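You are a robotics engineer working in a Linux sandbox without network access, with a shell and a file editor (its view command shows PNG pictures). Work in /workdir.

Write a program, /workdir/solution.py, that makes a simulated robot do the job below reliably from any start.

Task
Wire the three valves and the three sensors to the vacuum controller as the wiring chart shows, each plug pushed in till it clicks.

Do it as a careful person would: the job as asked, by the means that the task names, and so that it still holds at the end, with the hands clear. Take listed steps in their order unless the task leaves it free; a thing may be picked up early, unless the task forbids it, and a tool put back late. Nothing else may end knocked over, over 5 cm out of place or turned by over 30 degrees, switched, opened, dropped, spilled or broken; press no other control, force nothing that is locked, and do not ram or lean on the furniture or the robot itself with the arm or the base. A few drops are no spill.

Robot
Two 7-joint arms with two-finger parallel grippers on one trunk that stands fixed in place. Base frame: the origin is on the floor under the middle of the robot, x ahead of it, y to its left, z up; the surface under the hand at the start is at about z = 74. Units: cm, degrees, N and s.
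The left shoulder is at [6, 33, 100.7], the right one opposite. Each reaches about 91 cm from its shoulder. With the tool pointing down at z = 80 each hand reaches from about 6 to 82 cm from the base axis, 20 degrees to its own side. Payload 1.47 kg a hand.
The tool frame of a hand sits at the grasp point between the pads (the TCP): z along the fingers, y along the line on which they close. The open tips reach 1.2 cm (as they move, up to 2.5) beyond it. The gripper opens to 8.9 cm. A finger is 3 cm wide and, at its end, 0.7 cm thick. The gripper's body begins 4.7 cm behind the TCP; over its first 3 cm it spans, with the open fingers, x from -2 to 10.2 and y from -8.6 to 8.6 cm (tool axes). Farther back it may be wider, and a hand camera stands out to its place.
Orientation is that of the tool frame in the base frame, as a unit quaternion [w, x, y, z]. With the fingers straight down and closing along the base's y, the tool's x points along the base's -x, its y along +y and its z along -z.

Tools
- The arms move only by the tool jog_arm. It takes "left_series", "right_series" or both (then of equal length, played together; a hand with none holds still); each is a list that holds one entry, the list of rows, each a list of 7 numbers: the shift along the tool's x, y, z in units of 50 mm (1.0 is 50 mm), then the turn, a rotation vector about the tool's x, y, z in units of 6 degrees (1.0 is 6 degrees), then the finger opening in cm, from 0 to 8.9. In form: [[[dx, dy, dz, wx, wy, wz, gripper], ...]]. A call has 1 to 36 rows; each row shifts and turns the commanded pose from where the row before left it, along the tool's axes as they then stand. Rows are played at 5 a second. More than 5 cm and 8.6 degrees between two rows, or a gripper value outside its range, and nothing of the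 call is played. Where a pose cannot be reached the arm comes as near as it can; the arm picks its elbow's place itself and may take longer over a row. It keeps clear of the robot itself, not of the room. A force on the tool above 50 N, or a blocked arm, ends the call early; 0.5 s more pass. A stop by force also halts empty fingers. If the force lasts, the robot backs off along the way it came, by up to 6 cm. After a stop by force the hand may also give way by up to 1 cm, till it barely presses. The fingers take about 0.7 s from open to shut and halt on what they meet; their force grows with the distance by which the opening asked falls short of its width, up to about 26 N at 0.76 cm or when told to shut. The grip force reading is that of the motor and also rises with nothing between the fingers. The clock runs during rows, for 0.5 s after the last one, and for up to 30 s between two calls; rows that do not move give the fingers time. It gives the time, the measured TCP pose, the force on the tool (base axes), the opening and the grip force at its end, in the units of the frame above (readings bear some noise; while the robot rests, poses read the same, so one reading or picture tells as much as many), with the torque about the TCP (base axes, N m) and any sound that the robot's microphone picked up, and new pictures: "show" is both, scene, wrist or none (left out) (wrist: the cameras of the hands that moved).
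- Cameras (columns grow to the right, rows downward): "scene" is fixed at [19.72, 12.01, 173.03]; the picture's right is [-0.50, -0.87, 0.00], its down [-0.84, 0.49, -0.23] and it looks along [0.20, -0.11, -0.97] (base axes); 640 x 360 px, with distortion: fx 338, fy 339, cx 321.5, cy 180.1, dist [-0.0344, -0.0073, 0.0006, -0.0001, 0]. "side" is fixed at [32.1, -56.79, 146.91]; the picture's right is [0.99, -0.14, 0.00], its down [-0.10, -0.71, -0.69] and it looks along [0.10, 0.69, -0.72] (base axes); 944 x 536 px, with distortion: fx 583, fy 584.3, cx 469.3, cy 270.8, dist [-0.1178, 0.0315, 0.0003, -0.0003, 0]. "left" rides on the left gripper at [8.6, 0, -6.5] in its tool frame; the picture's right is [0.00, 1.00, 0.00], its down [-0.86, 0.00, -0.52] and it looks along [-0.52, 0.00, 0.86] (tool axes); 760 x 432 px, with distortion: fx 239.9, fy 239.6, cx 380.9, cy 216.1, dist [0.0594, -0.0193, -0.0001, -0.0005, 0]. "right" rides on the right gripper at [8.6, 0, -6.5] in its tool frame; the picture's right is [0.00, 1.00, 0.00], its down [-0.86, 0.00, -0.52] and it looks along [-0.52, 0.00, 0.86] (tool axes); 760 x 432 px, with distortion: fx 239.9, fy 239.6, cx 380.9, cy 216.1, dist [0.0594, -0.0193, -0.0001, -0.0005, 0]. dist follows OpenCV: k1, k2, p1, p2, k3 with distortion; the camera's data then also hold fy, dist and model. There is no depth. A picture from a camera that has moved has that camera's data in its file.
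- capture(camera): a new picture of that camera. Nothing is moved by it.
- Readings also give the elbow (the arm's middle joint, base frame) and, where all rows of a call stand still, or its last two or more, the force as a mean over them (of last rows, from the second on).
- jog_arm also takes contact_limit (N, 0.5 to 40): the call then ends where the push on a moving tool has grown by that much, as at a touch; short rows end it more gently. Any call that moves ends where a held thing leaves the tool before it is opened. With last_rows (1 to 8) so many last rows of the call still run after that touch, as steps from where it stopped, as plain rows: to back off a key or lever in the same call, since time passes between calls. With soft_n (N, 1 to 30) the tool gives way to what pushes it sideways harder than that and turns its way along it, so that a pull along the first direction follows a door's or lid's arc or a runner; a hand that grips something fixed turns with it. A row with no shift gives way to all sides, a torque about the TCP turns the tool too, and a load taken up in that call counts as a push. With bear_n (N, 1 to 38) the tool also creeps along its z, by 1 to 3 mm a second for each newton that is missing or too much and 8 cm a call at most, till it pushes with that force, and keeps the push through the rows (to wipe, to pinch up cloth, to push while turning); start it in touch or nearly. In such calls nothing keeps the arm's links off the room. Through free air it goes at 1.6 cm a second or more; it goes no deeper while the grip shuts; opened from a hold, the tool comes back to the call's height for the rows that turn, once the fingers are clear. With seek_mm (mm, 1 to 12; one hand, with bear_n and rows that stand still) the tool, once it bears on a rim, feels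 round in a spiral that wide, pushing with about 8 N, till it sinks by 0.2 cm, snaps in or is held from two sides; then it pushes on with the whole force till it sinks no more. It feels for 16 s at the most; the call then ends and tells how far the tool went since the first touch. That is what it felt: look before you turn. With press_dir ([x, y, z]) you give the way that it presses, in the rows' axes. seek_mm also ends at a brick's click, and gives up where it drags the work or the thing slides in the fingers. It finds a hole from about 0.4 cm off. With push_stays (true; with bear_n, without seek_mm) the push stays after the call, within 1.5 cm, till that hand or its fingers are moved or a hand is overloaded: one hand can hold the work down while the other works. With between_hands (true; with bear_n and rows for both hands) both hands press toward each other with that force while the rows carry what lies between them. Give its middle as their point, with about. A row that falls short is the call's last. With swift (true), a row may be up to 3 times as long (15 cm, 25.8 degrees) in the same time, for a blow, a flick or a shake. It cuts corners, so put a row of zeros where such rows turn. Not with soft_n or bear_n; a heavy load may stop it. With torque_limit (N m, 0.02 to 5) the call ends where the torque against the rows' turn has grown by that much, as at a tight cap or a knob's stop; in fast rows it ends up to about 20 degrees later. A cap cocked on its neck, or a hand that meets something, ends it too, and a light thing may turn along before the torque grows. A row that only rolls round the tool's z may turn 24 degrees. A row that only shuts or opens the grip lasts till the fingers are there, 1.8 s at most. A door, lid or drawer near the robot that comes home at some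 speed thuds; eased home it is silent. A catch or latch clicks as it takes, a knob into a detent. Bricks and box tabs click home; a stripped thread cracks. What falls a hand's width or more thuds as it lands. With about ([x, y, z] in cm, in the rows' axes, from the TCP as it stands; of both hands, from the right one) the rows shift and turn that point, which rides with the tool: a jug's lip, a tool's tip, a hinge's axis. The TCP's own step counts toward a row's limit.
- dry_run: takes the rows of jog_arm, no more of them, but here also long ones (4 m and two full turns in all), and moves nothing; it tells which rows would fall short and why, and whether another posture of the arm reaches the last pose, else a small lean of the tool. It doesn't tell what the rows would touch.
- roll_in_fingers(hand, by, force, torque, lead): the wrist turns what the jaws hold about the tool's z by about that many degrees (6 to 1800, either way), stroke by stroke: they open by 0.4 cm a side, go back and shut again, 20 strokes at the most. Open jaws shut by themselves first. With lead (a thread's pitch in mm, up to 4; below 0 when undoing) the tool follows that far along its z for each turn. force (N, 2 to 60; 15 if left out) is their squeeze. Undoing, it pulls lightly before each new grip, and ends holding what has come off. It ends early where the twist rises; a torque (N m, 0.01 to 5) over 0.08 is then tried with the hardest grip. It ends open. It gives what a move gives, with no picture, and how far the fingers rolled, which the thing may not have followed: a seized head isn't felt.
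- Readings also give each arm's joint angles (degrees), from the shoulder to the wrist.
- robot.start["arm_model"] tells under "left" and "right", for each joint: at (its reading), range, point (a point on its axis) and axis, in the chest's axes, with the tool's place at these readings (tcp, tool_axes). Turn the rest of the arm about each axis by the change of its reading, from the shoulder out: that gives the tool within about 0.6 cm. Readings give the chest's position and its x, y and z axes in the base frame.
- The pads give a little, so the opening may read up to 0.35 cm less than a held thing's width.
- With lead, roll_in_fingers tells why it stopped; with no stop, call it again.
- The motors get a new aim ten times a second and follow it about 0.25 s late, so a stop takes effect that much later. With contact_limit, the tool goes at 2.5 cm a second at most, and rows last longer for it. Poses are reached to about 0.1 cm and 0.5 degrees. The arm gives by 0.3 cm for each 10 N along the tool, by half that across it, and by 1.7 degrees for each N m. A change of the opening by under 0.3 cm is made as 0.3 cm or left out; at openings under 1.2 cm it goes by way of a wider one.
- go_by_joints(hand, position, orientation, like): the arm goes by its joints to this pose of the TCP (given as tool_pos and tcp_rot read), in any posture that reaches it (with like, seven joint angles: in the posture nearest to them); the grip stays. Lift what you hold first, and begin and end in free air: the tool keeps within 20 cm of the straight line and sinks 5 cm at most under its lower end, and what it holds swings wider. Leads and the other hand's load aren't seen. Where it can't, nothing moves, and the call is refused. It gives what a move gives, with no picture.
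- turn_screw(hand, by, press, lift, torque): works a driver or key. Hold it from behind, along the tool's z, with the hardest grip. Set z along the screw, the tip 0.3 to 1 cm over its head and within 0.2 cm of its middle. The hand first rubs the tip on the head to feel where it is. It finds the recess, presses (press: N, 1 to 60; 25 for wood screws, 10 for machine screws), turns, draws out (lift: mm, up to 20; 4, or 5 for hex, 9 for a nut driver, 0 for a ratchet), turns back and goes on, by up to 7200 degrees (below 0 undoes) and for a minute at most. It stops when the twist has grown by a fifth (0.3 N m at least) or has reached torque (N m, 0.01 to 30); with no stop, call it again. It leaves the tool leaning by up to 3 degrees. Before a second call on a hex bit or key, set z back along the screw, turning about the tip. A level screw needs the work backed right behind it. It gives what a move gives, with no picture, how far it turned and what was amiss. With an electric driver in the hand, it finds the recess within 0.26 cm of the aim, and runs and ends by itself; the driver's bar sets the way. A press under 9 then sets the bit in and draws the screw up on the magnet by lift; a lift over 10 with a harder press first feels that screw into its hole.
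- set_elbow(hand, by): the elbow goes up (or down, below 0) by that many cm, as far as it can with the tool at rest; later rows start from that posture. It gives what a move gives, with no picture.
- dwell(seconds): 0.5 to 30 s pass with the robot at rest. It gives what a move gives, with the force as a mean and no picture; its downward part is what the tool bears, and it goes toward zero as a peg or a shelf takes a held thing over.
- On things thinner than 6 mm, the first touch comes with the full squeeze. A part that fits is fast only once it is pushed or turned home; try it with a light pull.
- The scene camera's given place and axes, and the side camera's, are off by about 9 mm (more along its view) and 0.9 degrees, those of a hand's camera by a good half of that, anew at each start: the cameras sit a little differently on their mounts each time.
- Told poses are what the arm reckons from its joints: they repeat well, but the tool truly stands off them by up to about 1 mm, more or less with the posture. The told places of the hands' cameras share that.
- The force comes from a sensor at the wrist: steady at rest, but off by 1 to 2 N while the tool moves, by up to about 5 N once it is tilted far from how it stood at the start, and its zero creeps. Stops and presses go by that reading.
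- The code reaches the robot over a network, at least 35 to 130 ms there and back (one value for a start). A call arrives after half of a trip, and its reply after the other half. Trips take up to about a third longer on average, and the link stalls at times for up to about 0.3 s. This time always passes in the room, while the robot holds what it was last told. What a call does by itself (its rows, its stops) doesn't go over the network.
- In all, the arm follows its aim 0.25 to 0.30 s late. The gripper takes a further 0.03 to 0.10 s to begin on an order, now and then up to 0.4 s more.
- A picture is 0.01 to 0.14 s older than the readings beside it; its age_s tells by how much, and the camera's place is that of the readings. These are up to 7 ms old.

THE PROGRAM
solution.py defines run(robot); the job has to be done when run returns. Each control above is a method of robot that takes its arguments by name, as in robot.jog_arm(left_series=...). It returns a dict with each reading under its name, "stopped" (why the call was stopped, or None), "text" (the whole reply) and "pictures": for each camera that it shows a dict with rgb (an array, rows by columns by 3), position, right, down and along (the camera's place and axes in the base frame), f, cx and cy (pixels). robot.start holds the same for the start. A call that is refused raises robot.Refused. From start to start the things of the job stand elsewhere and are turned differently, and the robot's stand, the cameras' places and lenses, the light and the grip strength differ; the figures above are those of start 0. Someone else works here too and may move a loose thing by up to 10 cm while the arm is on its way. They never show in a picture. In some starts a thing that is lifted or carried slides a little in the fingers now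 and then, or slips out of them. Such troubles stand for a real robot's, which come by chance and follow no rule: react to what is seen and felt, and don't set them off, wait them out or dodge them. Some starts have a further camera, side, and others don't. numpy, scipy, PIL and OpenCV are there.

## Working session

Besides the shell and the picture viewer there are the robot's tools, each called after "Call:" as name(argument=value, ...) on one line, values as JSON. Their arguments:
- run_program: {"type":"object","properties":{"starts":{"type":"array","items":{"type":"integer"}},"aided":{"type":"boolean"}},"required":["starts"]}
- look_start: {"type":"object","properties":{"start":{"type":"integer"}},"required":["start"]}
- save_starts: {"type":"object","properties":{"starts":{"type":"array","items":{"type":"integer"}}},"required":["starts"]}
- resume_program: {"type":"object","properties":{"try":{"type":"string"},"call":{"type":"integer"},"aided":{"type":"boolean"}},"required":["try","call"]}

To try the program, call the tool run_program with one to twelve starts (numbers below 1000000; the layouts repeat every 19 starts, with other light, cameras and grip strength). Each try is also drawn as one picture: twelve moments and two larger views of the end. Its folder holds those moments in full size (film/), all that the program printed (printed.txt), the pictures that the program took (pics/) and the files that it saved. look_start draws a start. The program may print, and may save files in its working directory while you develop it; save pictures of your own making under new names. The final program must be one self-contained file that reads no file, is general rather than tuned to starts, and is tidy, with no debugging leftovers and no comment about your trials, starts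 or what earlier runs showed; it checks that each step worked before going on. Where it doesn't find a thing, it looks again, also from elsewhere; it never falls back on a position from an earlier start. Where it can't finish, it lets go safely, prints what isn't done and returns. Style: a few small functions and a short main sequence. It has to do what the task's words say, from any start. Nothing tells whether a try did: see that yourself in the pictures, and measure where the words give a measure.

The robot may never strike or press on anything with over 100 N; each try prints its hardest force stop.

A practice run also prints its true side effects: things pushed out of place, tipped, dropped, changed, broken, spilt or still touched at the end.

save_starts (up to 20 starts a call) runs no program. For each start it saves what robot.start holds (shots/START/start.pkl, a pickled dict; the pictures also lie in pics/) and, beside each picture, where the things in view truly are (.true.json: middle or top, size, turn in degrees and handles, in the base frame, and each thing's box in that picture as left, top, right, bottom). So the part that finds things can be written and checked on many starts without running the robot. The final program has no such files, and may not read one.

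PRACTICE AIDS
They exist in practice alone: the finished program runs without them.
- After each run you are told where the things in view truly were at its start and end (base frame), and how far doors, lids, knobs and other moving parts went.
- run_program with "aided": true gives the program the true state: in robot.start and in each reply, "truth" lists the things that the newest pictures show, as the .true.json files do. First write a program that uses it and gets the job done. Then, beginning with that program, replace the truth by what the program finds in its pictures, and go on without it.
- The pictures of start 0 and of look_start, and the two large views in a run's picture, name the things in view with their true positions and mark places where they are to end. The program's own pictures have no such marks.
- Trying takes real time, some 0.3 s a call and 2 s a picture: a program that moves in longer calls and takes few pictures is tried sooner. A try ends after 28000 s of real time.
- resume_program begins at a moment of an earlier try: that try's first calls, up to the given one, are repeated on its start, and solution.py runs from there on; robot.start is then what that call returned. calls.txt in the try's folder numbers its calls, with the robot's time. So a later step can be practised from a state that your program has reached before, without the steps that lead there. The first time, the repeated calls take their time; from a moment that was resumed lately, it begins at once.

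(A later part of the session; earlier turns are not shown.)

```bash
cd /workdir/dev; cat b_rig.py c_chart.py d_leads.py dbg.py; cd /workdir; ls; cat build.sh tb.sh ev.sh summ.py
```

```text
# ---------------------------------------------------------------- the socket row

def label_pattern(scale):
    y, z = sheet(np.array([0, 1.8]), np.array([-1, 0]), np.array([0, -1]), 56, 3.6, scale).transpose(2, 0, 1)
    bars = (abs(y) > 0.45) & (abs(y) < 11.3) & (z > 2.7)
    tags = (abs(abs(y)[..., None] - SOCKET_Y[:3]).min(-1) < 1.65) & (z > 1.45)
    return ((bars | tags) * np.sign(y)).astype(np.float32)


def spot_row(view):
    """The rough pose of the socket row, from the pattern of its coloured labels; None if it is not seen."""
    tint, pattern, best, row = view.tint(), label_pattern(4), 0.5, None
    for yaw in range(-12, 13, 3):
        for x in np.arange(35, 80, 0.4):
            points = sheet(np.array([x, 0, BENCH_Z + SOCKET_Z + 1.8]), -turned(yaw) @ Y, -Z, 110, 4.6, 4)
            _, score, _, (u, v) = cv2.minMaxLoc(cv2.matchTemplate(view.sample(tint, points), pattern, cv2.TM_CCORR_NORMED))
            if score > best:
                best, row = score, Pose(points[v + len(pattern) // 2, u + pattern.shape[1] // 2] - 1.8 * Z, yaw)
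    log('spot', best, row)
    return row


def peak(score):
    """The highest value of a map and its place (column, row) from the map's middle, between pixels."""
    v, u = np.unravel_index(score[1:-1, 1:-1].argmax(), score[1:-1, 1:-1].shape)
    around = score[v:v + 3, u:u + 3]
    fine = [np.clip((c - a) / max(2 * (2 * b - a - c), 1e-9), -0.5, 0.5) for a, b, c in (around[1], around[:, 1])]
    return around[1, 1], np.array([u + 1, v + 1]) + fine - (np.array(score.shape[::-1]) - 1) / 2


def fingertips(fingers):
    """Pixels of the two open fingertips, in a picture where only the fingers are dark."""
    tips = []
    for left in (215, 440):
        part = cv2.resize(fingers[230:320, left:left + 110], None, fx=4, fy=4, interpolation=cv2.INTER_CUBIC)
        dark = part < (np.percentile(part, 5) + np.percentile(part, 70)) / 2
        labels, _ = ndi.label(dark)
        rows, columns = np.nonzero(labels == np.bincount(labels[dark]).argmax())
        top = np.sort(rows)[100] - 3
        tips.append([left + (columns[rows < top + 28].mean() - 1.5) / 4, 230 + (top - 2) / 4])
    return np.array(tips)


def socket_pattern(index, scale):
    """A valve's socket is a bright ring, the others are dark holes."""
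    r = np.linalg.norm(sheet(np.zeros(3), X, Y, 1.3, 1.3, scale), axis=-1)
    ring, hole = np.exp(-((r - 0.36) / 0.09) ** 2), -1 / (1 + np.exp((r - (0.35 if index < 6 else 0.25)) / 0.04))
    return (ring if index < 3 else hole).astype(np.float32)


def socket_pixels(view, sockets, yaw, fingers, reach):
    """(index, pixel) of each socket that this view shows within reach of where it is expected."""
    grey, found, across = view.grey(), [], -turned(yaw) @ Y
    for index, socket in enumerate(sockets):
        sight = socket - view.place
        if sight @ heading(yaw) < 0.5 * np.linalg.norm(sight):
            continue
        points = sheet(socket, across, -Z, 1.3 + 2 * reach, 1.3 + 2 * reach, 20)
        score, (u, v) = peak(cv2.matchTemplate(view.sample(grey, points), socket_pattern(index, 20), cv2.TM_CCOEFF_NORMED))
        centre = socket + (u * across - v * Z) / 20
        free = view.sample(fingers, sheet(centre, across, -Z, 1.3, 1.3, 5)).min() > 0.5 * np.median(fingers)
        if free and score > (0.45 if index < 3 else 0.75):
            found.append((index, view.project(centre)))
    return found


def calibrate(pictures, tip_places, row):
    """The camera's mount, the row's pose and its sockets, fitted to the pictures; None if they fit badly.

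    tip_places are where the fingertips were for the last picture.
    """
    fingers = np.max([View(picture, np.zeros(6)).grey() for picture in pictures], 0)
    tips = fingertips(fingers)

    def sockets(q):
        return q[6:9] + np.outer(SOCKET_Y + q[10:], turned(q[9]) @ Y)

    def errors(q, seen):
        views = [View(picture, q[:6]) for picture in pictures]
        pixels = [view.project(sockets(q)[index]) - pixel for view, found in zip(views, seen) for index, pixel in found]
        return np.concatenate([q[:3] / 5, q[3:6], q[10:] / 0.3, *3 * (views[-1].project(tip_places) - tips), *pixels])

    q = np.r_[np.zeros(6), row.place, row.yaw, np.zeros(12)]
    for reach in (0.9, 0.5, 0.3):
        seen = [socket_pixels(View(picture, q[:6]), sockets(q), q[9], fingers, reach) for picture in pictures]
        q = least_squares(errors, q, args=(seen,), loss="soft_l1").x
    log('cal', q[:10], [len(x) for x in seen], errors(q, seen)[22:].std(), np.median(abs(errors(q, seen)[18:])))
    if sum(map(len, seen)) >= 14 and np.median(abs(errors(q, seen)[18:])) < 0.6:
        return q[:6], Pose(q[6:9], q[9]), sockets(q)


# ---------------------------------------------------------------- the wiring chart

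STROKES = {
    "A": [(0, 10), (5, 0), (8, 7), (2, 7), (8, 7), (10, 10)],
    "B": [(0, 5), (7, 5), (9, 2), (7, 0), (0, 0), (0, 10), (7, 10), (10, 7), (7, 5)],
    "C": [(10, 2), (7, 0), (3, 0), (0, 3), (0, 7), (3, 10), (7, 10), (10, 8)],
    "1": [(1, 2), (5, 0), (5, 10), (0, 10), (10, 10)],
    "2": [(0, 2), (3, 0), (7, 0), (10, 2), (9, 4), (0, 9), (0, 10), (10, 10)],
    "3": [(0, 2), (3, 0), (7, 0), (9, 2), (8, 4), (4, 5), (8, 5), (10, 7), (7, 10), (3, 10), (0, 8)],
}


def glyph(ink):
    """The largest blot of ink, scaled to a standard size and contrast."""
    labels, blots = ndi.label(ink)
    if not blots:
        return np.zeros(400)
    blot = (labels == np.bincount(labels[ink]).argmax()).astype(np.uint8)
    shape = cv2.resize(blot[ndi.find_objects(blot)[0]].astype(np.float32), (20, 20), interpolation=cv2.INTER_AREA)
    shape = cv2.GaussianBlur(shape, (0, 0), 1.2).ravel()
    return (shape - shape.mean()) / (20 * shape.std() + 1e-6)


def spell(inks, characters):
    """Which of the characters each picture shows, each being used once; None if that is unclear."""
    types = [cv2.polylines(np.zeros((140, 140), np.uint8), [10 * np.int32(STROKES[c]) + 20], False, 1, 24) for c in characters]
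    match = np.array([glyph(ink) for ink in inks]) @ np.array([glyph(ink > 0) for ink in types]).T
    best, second = sorted(permutations(range(3)), key=lambda order: -match[range(3), order].sum())[:2]
    log('  spell', characters, best, match[range(3), best], match[range(3), best].sum() - match[range(3), second].sum())
    return best if match[range(3), best].sum() > match[range(3), second].sum() + 0.25 else None


def chart_rows(grey, tint, level):
    """(letter, digit) as ink, for each coloured square with a line that leads to a numbered box."""
    labels, _ = ndi.label(tint > level)
    for k, (rows, columns) in enumerate(ndi.find_objects(labels), 1):
        shape = ndi.binary_fill_holes(labels[rows, columns] == k)
        thickness = shape.sum(0)
        size, length = thickness.max(), len(thickness)
        if size < 16 or not 2 < length / size < 4.5:
            continue
        square = ndi.binary_opening(shape, np.ones((size // 2, size // 2)))
        if square.any() and thickness[:size].mean() > 0.7 * size and thickness[-length // 3:].max() < 0.4 * size:
            letter = ndi.binary_erosion(square, iterations=2) & (tint[rows, columns] < 0.5 * tint[rows, columns][square].max())
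            middle = columns.stop + 0.5 * square.sum() / size, rows.start + np.nonzero(shape[:, -5:])[0].mean()
            box = cv2.getRectSubPix(grey, (int(0.75 * size), int(0.85 * size)), middle)
            yield letter, box < (box.min() + box.max()) / 2


def read_chart(view, sign, points):
    """The pairs of sockets that the chart joins with leads of one colour; None if it cannot be read."""
    grey, tint = view.sample(view.grey(), points), sign * view.sample(view.tint(), points)
    for level in (0.15, 0.11, 0.08, 0.2):
        rows = list(chart_rows(grey, tint, level))
        log('  chart rows', level, len(rows))
        if len(rows) == 3:
            letters, digits = (spell(inks, characters) for inks, characters in zip(zip(*rows), ("ABC", "123")))
            if letters and digits:
                return [(a, 3 + k) if sign > 0 else (6 + k, 9 + a) for a, k in zip(letters, digits)]


# ---------------------------------------------------------------- plugs and cords

BODY = patch(-1.15, 1.15, -0.5, 0.5)
RIM = np.vstack([patch(-1.2, 1.2, 0.85, 1.1), patch(-1.2, 1.2, -1.1, -0.85), patch(1.7, 2.0, -0.6, 0.6)])
SLEEVE = patch(-2.25, -1.8, -0.12, 0.12)
STUB = patch(-1.5, -1.4, -0.6, 0.6)
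AROUND = patch(-1.9, 1.9, -1.1, 1.1)
PIN = np.vstack([patch(1.7, 3.2, 0.45, 0.8), patch(1.7, 3.2, -0.8, -0.45)])
FINGERS = patch(-1.6, 1.6, -1.7, 1.7)
BESIDE = np.vstack([patch(-2.5, 0.7, 0.95, 1.95), patch(-2.5, 0.7, -1.95, -0.95)])
STEP, NEAR = 0.4, 32


def find_plugs(view, sign, places):
    """The plugs of one colour that lie at some of the places, the clearest first."""
    colour, black = view.colour(sign), view.black()
    crossed = ndi.maximum_filter(view.colour(-sign), 5) > 0.2
    colour = np.where(crossed, ndi.grey_closing(colour, 11), colour)
    places = places[view.sample(ndi.uniform_filter(colour, 3), places) > 0.9]
    if not len(places):
        return []
    poses = [Pose(places, yaw) for yaw in np.arange(-180.0, 180, 10)]
    scores = np.array([2 * view.mean(colour, p, BODY) - view.mean(colour, p, RIM) + view.mean(black, p, SLEEVE) / 2 for p in poses])
    best, plugs = scores.max(0), []
    while best.max() > 1.7:
        plug = Pose(places[best.argmax()], poses[scores[:, best.argmax()].argmax()].yaw)
        log('   plug score', best.max(), plug, level=2)
        plugs.append(refined(view, colour, plug))
        u, v, _ = ((places - plug.place) @ turned(plug.yaw)).T
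        best[(np.hypot(u, v) < 1.1) | (abs(u + 1.2) < 3.3) & (abs(v) < 0.9)] = 0
    return plugs


def refined(view, colour, plug):
    """The plug's pose fitted to its outline."""
    edge = np.minimum(PLUG_HALF + 0.05 - abs(AROUND[:, 0]), PLUG_R - abs(AROUND[:, 1]))
    weight = np.tanh(edge / 0.1) * np.exp(-(edge / 0.35) ** 2)

    def moved(q):
        return Pose(plug.place + [q[0], q[1], 0], plug.yaw + 20 * q[2])

    def misfit(q):
        return -view.sample(colour, moved(q).place + AROUND @ turned(moved(q).yaw).T) @ weight

    options = dict(initial_simplex=np.vstack([np.zeros(3), 0.2 * np.eye(3)]), xatol=0.005, fatol=np.inf)
    return moved(minimize(misfit, np.zeros(3), method="Nelder-Mead", options=options).x)


def cord_paths(view, gaps, tail):
    """Step by step, the smooth paths from a plug's tail that cross the fewest gaps, with their last yaws and costs."""
    paths, yaws, costs, bends = tail.place[None, None], np.array([tail.yaw + 180.0]), np.zeros(1), np.arange(-25.0, 26, 5)
    while True:
        yaws = (yaws[:, None] + bends).ravel()
        ends = np.repeat(paths[:, -1], len(bends), 0) + STEP * heading(yaws)
        costs = (costs[:, None] + (bends / 25) ** 2).ravel() + view.sample(gaps, ends, 0.3)
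        order = costs.argsort()
        cells = np.round(np.c_[ends[:, :2] / 0.15, yaws / 5]).astype(int) @ [10 ** 6, 10 ** 3, 1]
        keep = order[np.sort(np.unique(cells[order], return_index=True)[1])[:1200]]
        paths, yaws, costs = np.hstack([paths[keep // len(bends)], ends[keep, None]]), yaws[keep], costs[keep]
        yield paths, yaws, costs


def trace_cords(view, sign, plugs, z):
    """For each plug i and j: how badly a cord of the right length fits the picture between them, and its points at height z.

    With None for j, it is the likeliest cord from plug i to anywhere.
    """
    yaws = np.array([plug.yaw for plug in plugs])
    sights = np.array([slid(plug, -TAIL).place for plug in plugs]) - view.place
    stretch = (z - view.place[2]) / sights[:, 2]
    tails, extra = view.place + sights * stretch[:, None], np.linalg.norm(sights[:, :2], axis=1) * (stretch - 1) / 2
    tint = cv2.GaussianBlur(sign * view.tint(), (0, 0), 0.8)
    typical = np.median([view.sample(tint, tail + STUB @ turned(yaw).T).max() for tail, yaw in zip(tails, yaws)])
    gaps = (1 - np.clip(tint / max(typical, 0.1), 0, 1)) ** 2
    misfits, cords = np.full((len(plugs),) * 2, np.inf), {}
    for i, tail in enumerate(map(Pose, tails, yaws)):
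        for length, (paths, last, costs) in zip(np.arange(STEP, CORD + 6, STEP), cord_paths(view, gaps, tail)):
            if length < CORD:
                cords[i, None] = paths[0]
            if length < CORD - 5:
                continue
            total = costs[:, None] + ((paths[:, -1:] - tails) ** 2).sum(-1) / 0.35 ** 2 + (wrapped(last[:, None] - yaws) / 20) ** 2
            total += ((length - CORD - extra[i] - extra) / (1 + extra[i] + extra)) ** 2
            for j in np.nonzero(total.min(0) < misfits[i])[0]:
                misfits[i, j] = misfits[j, i] = total[:, j].min()
                cords[i, j] = paths[total[:, j].argmin()]
                cords[j, i] = cords[i, j][::-1]
    return np.minimum(misfits, 25), cords


def lead_of(plug, cord, partner=None):
    """A lead's two plugs; a partner that was not seen is taken to lie at the cord's far end."""
    way = cord[-1] - cord[-3]
    partner = partner or slid(Pose(cord[-1] + 0.35 * Z, yaw_of(way)), TAIL)
    return Plug(*plug, cord), Plug(*partner, cord[::-1])


def pairings(items):
    if not items:
        yield []
    for other in items[1:]:
        for rest in pairings([item for item in items[1:] if item != other]):
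            yield [(items[0], other)] + rest


def abreast(a, b):
    along, across, _ = abs((b.place - a.place) @ turned(a.yaw))
    return abs(wrapped(a.yaw - b.yaw)) < 12 and along < 1.6 and across < 5.6


def alike(a, b):
    return np.linalg.norm(a.place - b.place) < 0.3 and abs(wrapped(a.yaw - b.yaw)) < 6


def curl(plug):
    """+1 if the lead's other leg runs on this plug's left, -1 if on its right."""
    ways = np.diff(plug.cord, axis=0)
    return -1 if np.cross(ways[:-1], ways[1:])[:, 2].sum() > 0 else 1


def nearness(points, others):
    """1 where some of the points and the others meet, seen from above, and 0 where they are well apart."""
    return np.exp(-((np.reshape(points, (-1, 1, 3)) - others)[..., :2] ** 2).sum(-1).min() / 2.8 ** 2)


def other_leads(view, plug):
    """A picture of all plugs and cords but this plug and the near stretch of its cord."""
    others = view.coloured()
    body = plug.place + np.array([[-1.65, -0.8, 0], [1.6, -0.8, 0], [1.6, 0.8, 0], [-1.65, 0.8, 0]]) @ turned(plug.yaw).T
    stub = [slid(plug, -TAIL + by).place for by in (0.2, -0.4)]
    width = round(0.8 * view.picture["f"] / np.linalg.norm(view.place - plug.place))
    cv2.fillConvexPoly(others, np.int32(16 * view.project(body)), 0, shift=4)
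    return cv2.polylines(others, [np.int32(16 * view.project(line)) for line in (stub, plug.cord[:NEAR])], False, 0, width, shift=4)


def grips_along(view, plug):
    """Poses at which the fingers could pinch a plug, or its cord where this view shows it."""
    cord = plug.cord[:NEAR]
    ways, shown = cord[:-4] - cord[4:], view.sample(abs(view.tint()), cord) > 0.15
    on_cord = [Pose(cord[k + 2], yaw_of(way)) for k, way in enumerate(ways[:-2]) if shown[k:k + 5].all()]
    return [slid(plug, by) for by in np.arange(1.2, -3.0, -STEP)] + on_cord


def hanging_cord(a, b, ahead):
    """Points of the curve that a cord will make between two plugged sockets."""
    t = np.linspace(0, 1, 30)[:, None]
    depth = 0.5 * np.sqrt(CORD ** 2 - 1.3 * np.sum((a - b) ** 2))
    return a + (b - a) * t * t * (3 - 2 * t) - (PLUG_HALF + TAIL + 3.7 * depth * t * (1 - t)) * ahead


# ---- development logging ----
import pickle
np.set_printoptions(precision=2, suppress=True, linewidth=250)
DBG = dict(n=0, last=None, recs=[], t=0)
def _fmt(a):
    if isinstance(a, (float, np.floating)): return '%.2f' % a
    if isinstance(a, (list, tuple)): return '(' + ' '.join(_fmt(x) for x in a) + ')'
    return str(a)
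def log(*a, level=1, pic=None, **kw):
    line = ' '.join(_fmt(x) for x in a)
    if pic:
        DBG['n'] += 1
        name = '%03d_%s' % (DBG['n'], pic)
        line = '[%s] ' % name + line
        r = DBG['last']
        arm = kw.pop('arm', None)
        p = list(r['pictures'].values())[0]
        rec = dict(name=name, pic={k: v for k, v in p.items() if k != 'rgb'}, jpg=cv2.imencode('.png', p['rgb'][:, :, ::-1])[1], truth=r.get('truth'),
                   mount=DBG.get('mount'), pos=DBG['pose'][0], rot=DBG['pose'][1], call=DBG['calls'], kw={k: (tuple(v) if isinstance(v, tuple) else v) for k, v in kw.items()})
        with open('recs.pkl', 'ab') as f: pickle.dump(rec, f)
        if r.get('truth'):
            P = [t for t in r['truth'] if 'plug' in t['name']]
            at = kw['plug'].place if kw.get('plug') else arm.pos + arm.rot @ [-1, 0, 2] if arm else None
            if at is not None and P:
                t = min(P, key=lambda t: np.linalg.norm(t['centre'] - at))
                if np.linalg.norm(t['centre'] - at) < 2:
                    if arm: line += ' TRUE %s yaw %s tilt %s' % ((t['centre'] - arm.pos) @ arm.rot, t['yaw'], t['tilt'])
                    else: line += ' TRUE %s dyaw %.0f tilt %s' % ((t['centre'] - at) @ turned(kw['plug'].yaw), wrapped(2 * (t['yaw'] - 90 - kw['plug'].yaw)) / 2, t['tilt'])
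    with open('log.txt', 'a') as f: f.write('%s%4d %s\n' % ('#' if level > 1 else ' ', DBG.get('calls', 0), line))
def log_start(robot):
    DBG['calls'] = 0
    def wrap(name):
        fn = getattr(robot, name)
        def call(*a, **k):
            r = fn(*a, **k); DBG['calls'] += 1
            if name == 'capture': DBG['last'] = r
            elif name != 'dry_run':
                DBG['t'] = r.get('time')
                if r['stopped']: log('      stop:', str(r['stopped'])[:120], level=2)
                extra = [l for l in r['text'].split('\n') if not l.startswith(('time', 'left', 'right', 'chest'))]
                if extra: log('      >', ' | '.join(extra)[:260], level=2)
            return r
        setattr(robot, name, call)
    for n in ('jog_arm', 'capture', 'dwell', 'go_by_joints', 'dry_run', 'set_elbow'): wrap(n)
    look = Arm.look
    def look2(self):
        DBG['mount'] = self.mount; DBG['pose'] = self.pos, self.rot
        return look(self)
    Arm.look = look2
build.sh
cal.pkl
det.pkl
dev
dev_014
ed.py
ev.sh
geo.py
lay.py
mont.py
montage.py
pics
recs.py
runs
shifts.py
shots
solution.py
start0
summ.py
t_c2.py
t_cal.py
t_cal2.py
t_chart.py
t_chart0.py
t_det.py
t_det2.py
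t_find.py
t_new.py
t_pl.py
t_plan.py
t_shift.py
tb.sh
v
cd /workdir
if [ "$1" = final ]; then
  cat dev/a_base.py dev/b_rig.py dev/c_chart.py dev/d_leads.py dev/e_station.py | grep -v -E '^\s*log(_start)?\(|#DBG' > solution.py
else
  cat dev/a_base.py dev/b_rig.py dev/c_chart.py dev/d_leads.py dev/e_station.py dev/dbg.py > solution.py
fi
# tb.sh side sign "clicked list" [extra python]
cd /workdir; sh build.sh
cat >> solution.py <<E

def run(robot):
    log_start(robot)
    s = Station(robot, "$1", $2)
    s.clicked = $3
    $4
    s.park()
    s.work()
E
sed -i 's/seen)) >= 14/seen)) >= 7/' solution.py
# ev.sh run_startN [from to]
grep -v "^#" /workdir/runs/$1/log.txt | grep -E "PLAN|SECOND|hover|SHIFT|shifted|TOUCH|BAD|INSERT|turn|FAIL|SNAG|STOPPED|SEEK|SHOVE|PUTBACK|press False|WARN" | sed 's/TRUE.*//; s/  */ /g' | cut -c1-120 | awk -v a=${2:-0} -v b=${3:-9999} '$1>a && $1<b'
import sys,glob,re
run=sys.argv[1]; only=[a for a in sys.argv[2:] if a.isdigit()]
for d in sorted(glob.glob('/workdir/runs/%s_start*'%run),key=lambda d:int(d.split('start')[-1])):
    if only and d.split('start')[-1] not in only: continue
    try: L=[l for l in open(d+'/log.txt') if not l.startswith('#')]
    except FileNotFoundError: continue
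    ok=sum('INSERT' in l and 'True' in l for l in L)
    peaks=[float(l.split('peak')[1]) for l in L if 'peak' in l]
    sec=[re.sub(r'\s+',' ',l.split('SECOND')[1].strip()) for l in L if 'SECOND' in l]
    print('==',d.split('/')[-1],'ok',ok,'calls',L[-1].split()[0],'peak',max(peaks or [0]),'shifts',sum('SHIFT' in l for l in L), '| '+' | '.join(re.sub(r'(\d\.\d)\d',r'\1',x) for x in sec) if '-s' in sys.argv else '')
    for l in L:
        if re.search(r'FAIL|STOPPED|SNAG|LOST|TOUCH|BAD|PUTBACK|SEEK|SHOVE|press False|NOTHING|WARN|chart None'+('|SHIFT|shifted' if '-v' in sys.argv else ''),l): print('  ',re.sub(r'\s+',' ',l.strip())[:110])
        m=re.search(r'margin (-?[\d.]+)',l)
        if m and float(m.group(1))<3: print('  ',l.strip()[:100])
```

```bash
cd /workdir; sh ev.sh 021_start18 100 330; echo; sh ev.sh 024_start18; ls runs | tail -20
```

```text
 102 INSERT 4 True time 180.40
 104 plugs 2 3 (([-9. 24.89] 63) ([-10.24 4.21] -46)) WARN
 104 SECOND 4 [-9. 25.] 63
 106 [012_hover] hover [-8.94 24.96] 64 crowding [0. 0.3 0.3] pin 0.00 
 127 INSERT 0 True time 225.90
 129 PLAN ((3 70 [-15. 5.] 18)) 14.68
 131 [015_hover] hover [-15.37 4.94] -85 crowding [25.39 26.57 25.29] pin 0.00 
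 131 SHIFT grip [-8.08 0.12 -0.35] move [-10. -7.34] spin 70 lift 0.60 cost 0.37
 139 shifted [-9.32 -6.85 -0.05] 94.82 70.00 66.07 0.32 [ 1.4 0.4 -0.1]
 144 PLAN ((3 70 [-19. 4.] 18)) 5.94
 146 [017_hover] hover [-18.66 3.63] -56 crowding [0.05 0.32 0.32] pin 0.00 
 170 INSERT 3 True time 321.70
 172 SECOND 3 [-16. 6.] -112
 174 [020_hover] hover [-15.83 5.7 ] -113 crowding [5.96 6.26 7.05] pin 0.00 
 174 SHIFT grip [-5.73 -2.5 -0.35] move [-2.39 -5.61] spin 85 lift 0.60 cost 1.97
 182 shifted [-0.9 -2.53 0.07] 73.12 85 37.91 0.32 [1.6 0.8 0.5]
 185 RISE SNAG 12.01 [ 3.4 0.5 -2.4]
 189 SECOND 3 [-13. 6.] -101
 191 [022_hover] hover [-13.26 6.21] -102 crowding [19.04 12.15 23.58] pin 0.00 
 191 SHIFT grip [-7.42 -4.24 -0.35] move [-4.06 -2.49] spin 78 lift 0.60 cost 2.64
 199 shifted [-4.02 -2.48 -0.02] 45.20 78 77.83 0.36 [ 0.1 -0.6 0.1]
 204 SECOND 3 [-12. 11.] -30
 206 [024_hover] hover [-12.5 11.14] -29 crowding [15.28 15.86 15.56] pin 4.97 
 206 SHIFT grip [-6.29 -2.82 -0.35] move [-1.02 -1.57] spin 56 lift 0.60 cost 1.58
 214 shifted [-1.02 -1.64 -0.09] 112.25 56 56.04 0.36 [-0.3 -0.3 -0.2]
 219 SECOND 3 [-15. 12.] -31
 221 [026_hover] hover [-15.12 12.12] -32 crowding [0. 0.32 0.3 ] pin 24.79 
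 222 turn -32.40 [ 2.36 6.88 19.83] (5.52 30.70 130.39)
 226 turn -32.40 [ 2.74 6.53 20.75] (4.49 30.60 130.31)
 229 SHIFT grip [-6.8 -1.45 -0.35] move [-2.93 -3.41] spin 44 lift 0.60 cost 0.54
 237 shifted [-2.94 -3.39 -0.01] 32.69 44 43.66 0.32 [0.7 0.2 0.3]
 242 SECOND 3 [-20. 17.] 64
 244 [028_hover] hover [-19.87 17.06] 64 crowding [0. 0.3 0.3] pin 0.00 
 267 INSERT 1 True time 531.00
 289 PLAN ((7 0 [-13. -14.] -19) (6 -70 [-12. -1.] -11) (8 0 [-10. -26.] -26)) 4.10
 291 [033_hover] hover [-12.63 -13.84] -5 crowding [0. 0.3 0.3] pin 0.00 
 315 INSERT 7 True time 605.00
 317 SECOND 7 [-11. -18.] -61
 319 [036_hover] hover [-11.54 -18.32] -62 crowding [0. 0.3 0.3] pin 0.00 

 20 PLAN ((1 0 [-14. 5.] 5)) 14.90
 22 [003_hover] hover [-13.87 4.96] -88 crowding [30.67 31.2 29.86] pin 0.00 
 22 SHIFT grip [-6.44 0.59 -0.35] move [-13.77 -5.02] spin 80 lift 0.60 cost 2.50
 27 pinch [ 0.15 -0.04 0.35] TOUCH
 30 shifted [-0.43 -0.18 0.02] 76.83 80.00 3.91 0.24 [1.5 0.3 0.7]
 35 PLAN ((1 0 [-16. 5.] 6)) 13.20
 37 [005_hover] hover [-15.7 5.18] -85 crowding [22.21 24.71 19.91] pin 0.68 
 37 SHIFT grip [-10.73 4.69 -0.35] move [-18.32 0.29] spin 80 lift 0.60 cost 2.05
 45 shifted [-1.04 -0.04 0.04] 68.69 80.00 5.85 0.43 [1.6 0.5 0.4]
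 50 PLAN ((1 0 [-15. 4.] 5)) 14.36
 52 [007_hover] hover [-14.89 4.67] -96 crowding [25.78 28.35 23.5 ] pin 0.00 
 52 SHIFT grip [-3.94 0.05 -0.35] move [-9.95 8.65] spin 80 lift 0.60 cost 1.52
 60 shifted [-0.55 0.61 0.05] 82.00 80.00 6.12 0.43 [1.9 0.5 0.4]
 65 PLAN ((3 70 [-17. 5.] 18)) 14.05
 67 [009_hover] hover [-16.74 5.29] -90 crowding [18.65 21.2 16.56] pin 0.00 
 67 SHIFT grip [-12.86 2.62 -0.35] move [0.88 0.45] spin 49 lift 5 cost 5.01
 75 shifted [1.09 0.54 0.07] 82.72 49 48.93 0.43 [ 2.3 1.7 -1.4]
 78 RISE SNAG 10.55 [ 2.7 0.8 -2.3]
 82 PLAN ((1 0 [-13. 7.] 7)) 5.59
 84 [011_hover] hover [-13.11 7.02] -128 crowding [5.08 8.36 2.68] pin 2.32 
 84 SHIFT grip [1.2 0. 0. ] move [ 6.17 23.11] spin -107 lift 5 cost 3.20
 93 shifted [ 6.24 23.12 0.04] 67.05 -107 -107.69 1.27 [-0.1 -0.6 -0.4]
 98 PLAN ((3 0 [-14. 10.] 25)) 3.49
 100 [013_hover] hover [-13.56 10.35] -108 crowding [4.12 2.67 6.58] pin 15.42 
 100 SHIFT grip [0. 0. 0.] move [-7.14 11.43] spin 80 lift 0.60 cost 1.08
 108 shifted [-0.81 1.68 0.06] 71.23 80.00 12.92 1.27 [ 2.9 -0.8 0. ]
 113 PLAN ((1 -30 [-12. 26.] 12)) 4.94
 115 [015_hover] hover [-12.17 26.04] 133 crowding [0. 0.3 0.3] pin 0.00 
 141 INSERT 1 True time 552.10
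 143 SECOND 1 [-18. 8.] -138
 145 [018_hover] hover [-17.88 8.06] -136 crowding [0.07 0.3 1.38] pin 0.00 
 145 SHIFT grip [-0.4 0. 0. ] move [-1.94 2.91] spin 80 lift 0.60 cost 0.43
 153 shifted [-1.99 2.9 0. ] 43.56 80.00 79.89 1.25 [0.2 0. 0.1]
 158 SECOND 1 [-22. 11.] -113
 160 [020_hover] hover [-21.78 10.61] -114 crowding [0. 0.3 0.3] pin 0.00 
 160 SHIFT grip [-0.4 0. 0. ] move [ 0.93 -4.43] spin 80 lift 0.60 cost 0.45
 168 shifted [ 0.95 -4.3 -0.05] 66.04 80.00 79.58 1.25 [0.1 0.1 0. ]
 173 SECOND 1 [-22. 7.] -93
 175 [022_hover] hover [-21.61 6.98] -94 crowding [0. 0.3 0.3] pin 0.00 
 175 SHIFT grip [ 1.2 -0. 0. ] move [ 4.1 -3.37] spin 80 lift 0.60 cost 0.58
 183 shifted [ 4.15 -3.41 0.09] 86.66 80.00 79.86 1.27 [0.5 0.9 0.2]
 188 SECOND 1 [-19. 4.] -76
 190 [024_hover] hover [-19.19 3.68] -75 crowding [0. 0.3 0.3] pin 0.00 
 212 INSERT 3 True time 715.60
014_start7
014_start9
015_start0
016_start1
017_start0
018_start11
019_start11
020_start11
021_start0
021_start11
021_start12
021_start13
021_start14
021_start17
021_start18
021_start6
022_start13
022_start8
023_start0
024_start18
```

```bash
cd /workdir; cat recs.py; cat ed.py; cat shifts.py | head -40; ls shots | head -30
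```

```text
import sys, pickle, cv2, numpy as np
def load(run):
    out=[]
    with open('/workdir/runs/%s/recs.pkl'%run,'rb') as f:
        while True:
            try: r=pickle.load(f)
            except EOFError: break
            r['pic']['rgb']=cv2.imdecode(r['jpg'],1)[:,:,::-1]
            out.append(r)
    return out
if __name__=='__main__':
    # recs.py run cols scale [crop] names...
    run,cols,sc=sys.argv[1],int(sys.argv[2]),float(sys.argv[3])
    R=load(run); keys=sys.argv[4:]
    crop=None
    if keys and keys[0].startswith('crop'):
        crop=[int(x) for x in keys[0][5:].split(',')]; keys=keys[1:]
    ims=[]
    for r in R:
        if any((k.isdigit() and int(r['name'][:3])==int(k)) or (not k.isdigit() and k in r['name']) for k in keys):
            im=r['pic']['rgb'][:,:,::-1]
            if crop: im=im[crop[1]:crop[3],crop[0]:crop[2]]
            im=cv2.resize(np.ascontiguousarray(im),None,fx=sc,fy=sc,interpolation=cv2.INTER_AREA if sc<1 else cv2.INTER_CUBIC)
            cv2.putText(im,r['name'],(5,15),0,.5,(0,255,255),1); ims.append(im)
    while len(ims)%cols: ims.append(np.zeros_like(ims[0]))
    cv2.imwrite('/workdir/v/z.png',np.vstack([np.hstack(ims[i:i+cols]) for i in range(0,len(ims),cols)]))
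def sub(f,a,b,n=1):
    s=open(f).read(); assert s.count(a)>=1,(f,a); open(f,'w').write(s.replace(a,b) if n==0 else s.replace(a,b,n))
def between(f,a,b,new):
    s=open(f).read(); i=s.index(a); j=s.index(b,i); open(f,'w').write(s[:i]+new+s[j:])
A,B,C,D,E=['/workdir/dev/%s.py'%n for n in ('a_base','b_rig','c_chart','d_leads','e_station')]
import sys,re,glob,numpy as np
for d in sorted(glob.glob('/workdir/runs/%s_start*'%sys.argv[1])):
    L=[l for l in open(d+'/log.txt') if not l.startswith('#')]
    prev=None; anch=False; cur=None
    for l in L:
        if 'SECOND' in l: anch=True
        if 'PLAN' in l: anch=False
        m=re.search(r'hover \[\s*(\S+)\s+(\S+)\s*\] (\S+)',l)
        if m:
            p=np.array([float(x) for x in m.groups()])
            if cur and cur.get('mv') is not None:
                dlt=p-cur['p']; u=cur['mv']/np.linalg.norm(cur['mv'])
                print(d.split('start')[-1],cur['n'],'A' if cur['a'] else '-','at',cur['p'].round(),'g',cur['g'],'mv',cur['mv'].round(),'got',dlt.round(1),'back %.1f'%(np.linalg.norm(cur['mv'])-dlt[:2]@u))
            cur=dict(p=p,a=anch,n=l.split()[0])
        m=re.search(r'SHIFT grip (\d+)',l)
        if m: cur['g']=int(m.group(1))
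        m=re.search(r'shifted \[\s*(\S+)\s+(\S+)\s',l)
        if m: cur['mv']=np.array([float(x) for x in m.groups()])
        if 'INSERT' in l or 'FAIL' in l: cur=None
0
1
10
11
12
13
14
15
16
17
18
2
3
4
5
6
7
8
9
```

```bash
cd /workdir; python3 recs.py 021_start18 2 1.0 3 4 14 15 17 20 22 28
```

```text
(no output)
```

View /workdir/v/z.png

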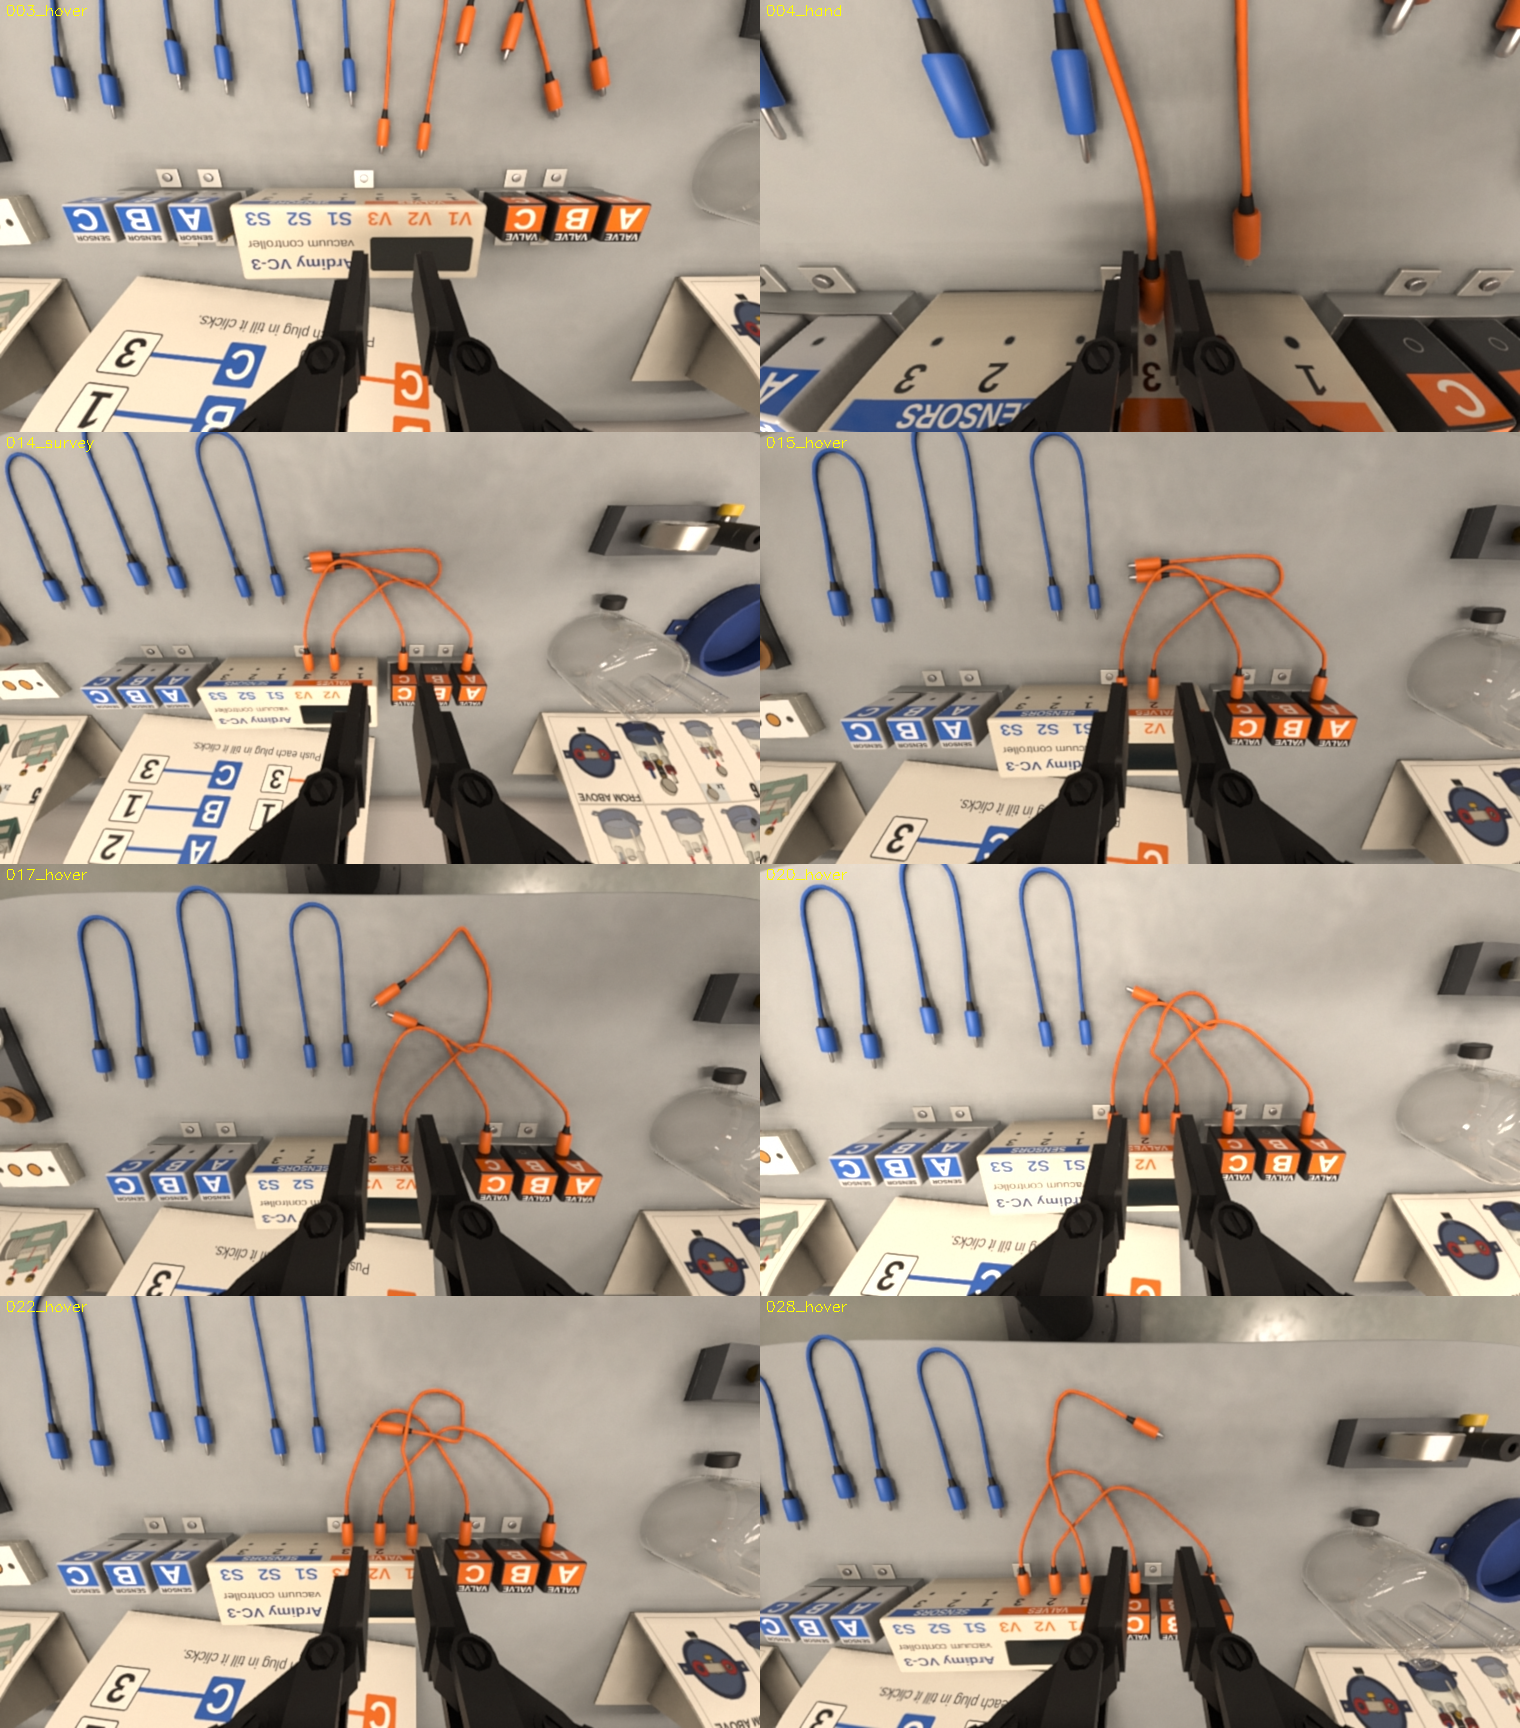

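```bash
cd /workdir; sh ev.sh 020_start11 | head -20; sh ev.sh 021_start11 | grep -B1 -A3 SHIFT; cat t_shift.py; ls runs/021_start11
```

```text
 19 PLAN ((6 -70 [ -4. -14.] -12)) 11.29
 21 [003_hover] hover [ -4.32 -13.96] -59 crowding [177.22 190.18 144.49] pin 40.95 
 21 SHIFT grip [-10.28 0.72 -0.35] move [-11.43 4.29] spin 0 lift 0.60 cost 1.21
 29 shifted [-11.38 4.35 -0.03] 63.78 0 0.03 0.20 [ 0. 0. -0.5]
 34 PLAN ((10 0 [-14. -7.] -9)) 9.41
 36 [005_hover] hover [-14.38 -7.12] -23 crowding [12.9 14.37 10.94] pin 0.00 
 36 SHIFT grip [-7.71 0.27 -0.35] move [-4.38 -1.94] spin -43 lift 5 cost 0.46
 44 shifted [-4.33 -2. -0. ] 24.66 43 42.55 0.26 [ 0.3 0.1 -0.8]
 49 PLAN ((6 -70 [-19. -14.] -11)) 4.93
 51 [007_hover] hover [-18.54 -14.17] -80 crowding [3.8 1.12 8.68] pin 0.00 
 78 INSERT 6 True time 783.00
 80 SECOND 6 [-17. -9.] -74
 82 [010_hover] hover [-17.04 -9.1 ] -74 crowding [0. 0.3 0.3] pin 0.00 
 104 INSERT 10 True time 832.80
 286 [032_hover] hover [-7.38 5.12] 63 crowding [10.73 2.04 11.74] pin 20.72 
 286 SHIFT grip [-4.67 -0.12 -0.35] move [-9.41 -2.2 ] spin 65 lift 0.60 cost 7.43
 294 shifted [-9.44 -2.18 -0.1 ] 114.98 -65 -64.94 0.33 [ 0.2 0.2 -0.5]
 299 SECOND 6 [-22. 2.] 131
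 301 [034_hover] hover [-21.62 2.35] 133 crowding [0. 0.3 0.3] pin 0.00 
 301 SHIFT grip [-0.4 0. 0. ] move [ 0.89 -22.56] spin 108 lift 0.60 cost 1.67
 310 shifted [ 0.86 -22.53 -0.09] 47.74 -108 -108.01 1.29 [ 0.2 0.5 -0.7]
 315 SECOND 6 [-20. -20.] -139
 317 [036_hover] hover [-20.14 -20.35] -140 crowding [0. 0.3 0.3] pin 0.00 
exec(open('t_plan.py').read().split("if __name__")[0])
ims=[]
for run,num,sign,anch,filled in [('013_start11',12,1,1,[1,3,5]),('013_start11',14,1,1,[1,3,5]),('013_start11',63,-1,1,[6,7,9,10,11]),('013_start1',46,-1,1,[8,11,6]),('013_start2',16,1,1,[1,3,5]),('013_start11',52,-1,0,[6,7,9,10]),('013_start11',54,-1,0,[6,7,9,10]),('013_start4',22,1,1,[0,2,3,4,5])]:
    r=min([r for r in load(run) if 'hover' in r['name']],key=lambda r:abs(int(r['name'][:3])-num))
    s=station(run,sign); s.filled=filled; view=View(r['pic'],r['mount']); plug=Plug(*r['kw']['plug'])
    im=cv2.resize(np.ascontiguousarray(r['pic']['rgb'][:,:,::-1]),None,fx=1.5,fy=1.5,interpolation=cv2.INTER_CUBIC)
    P=lambda p:np.int32(view.project(p)*1.5+.25)
    t=time.time(); out.clear()
    others=other_leads(view,plug)
    g,h,m,spin=s.plan_shift(view,others,plug,s.bends(plug) if anch else s.slides(plug)); print(run,r['name'],_fmt(out[-1]),round(time.time()-t,1))
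    box=lambda g:P(g.place+np.array([[-1.5,-1.7,0],[1.5,-1.7,0],[1.5,1.7,0],[-1.5,1.7,0]])@turned(g.yaw).T)
    cv2.polylines(im,[box(g),box(Pose(g.place+m,g.yaw+spin))],True,(0,0,255),1)
    cv2.polylines(im,[P(plug.cord[:NEAR]),P(g.place+m+(np.vstack([slid(plug,1.3).place,plug.cord[:20]])-g.place)@turned(spin).T)],False,(0,255,0),1)
    ims.append(im[0:380,340:800])
cv2.imwrite('v/z.png',np.vstack([np.hstack(ims[i:i+4]) for i in (0,4)]))
calls.txt
film
film.png
log.txt
pics
printed.txt
recs.pkl
solution.py
```

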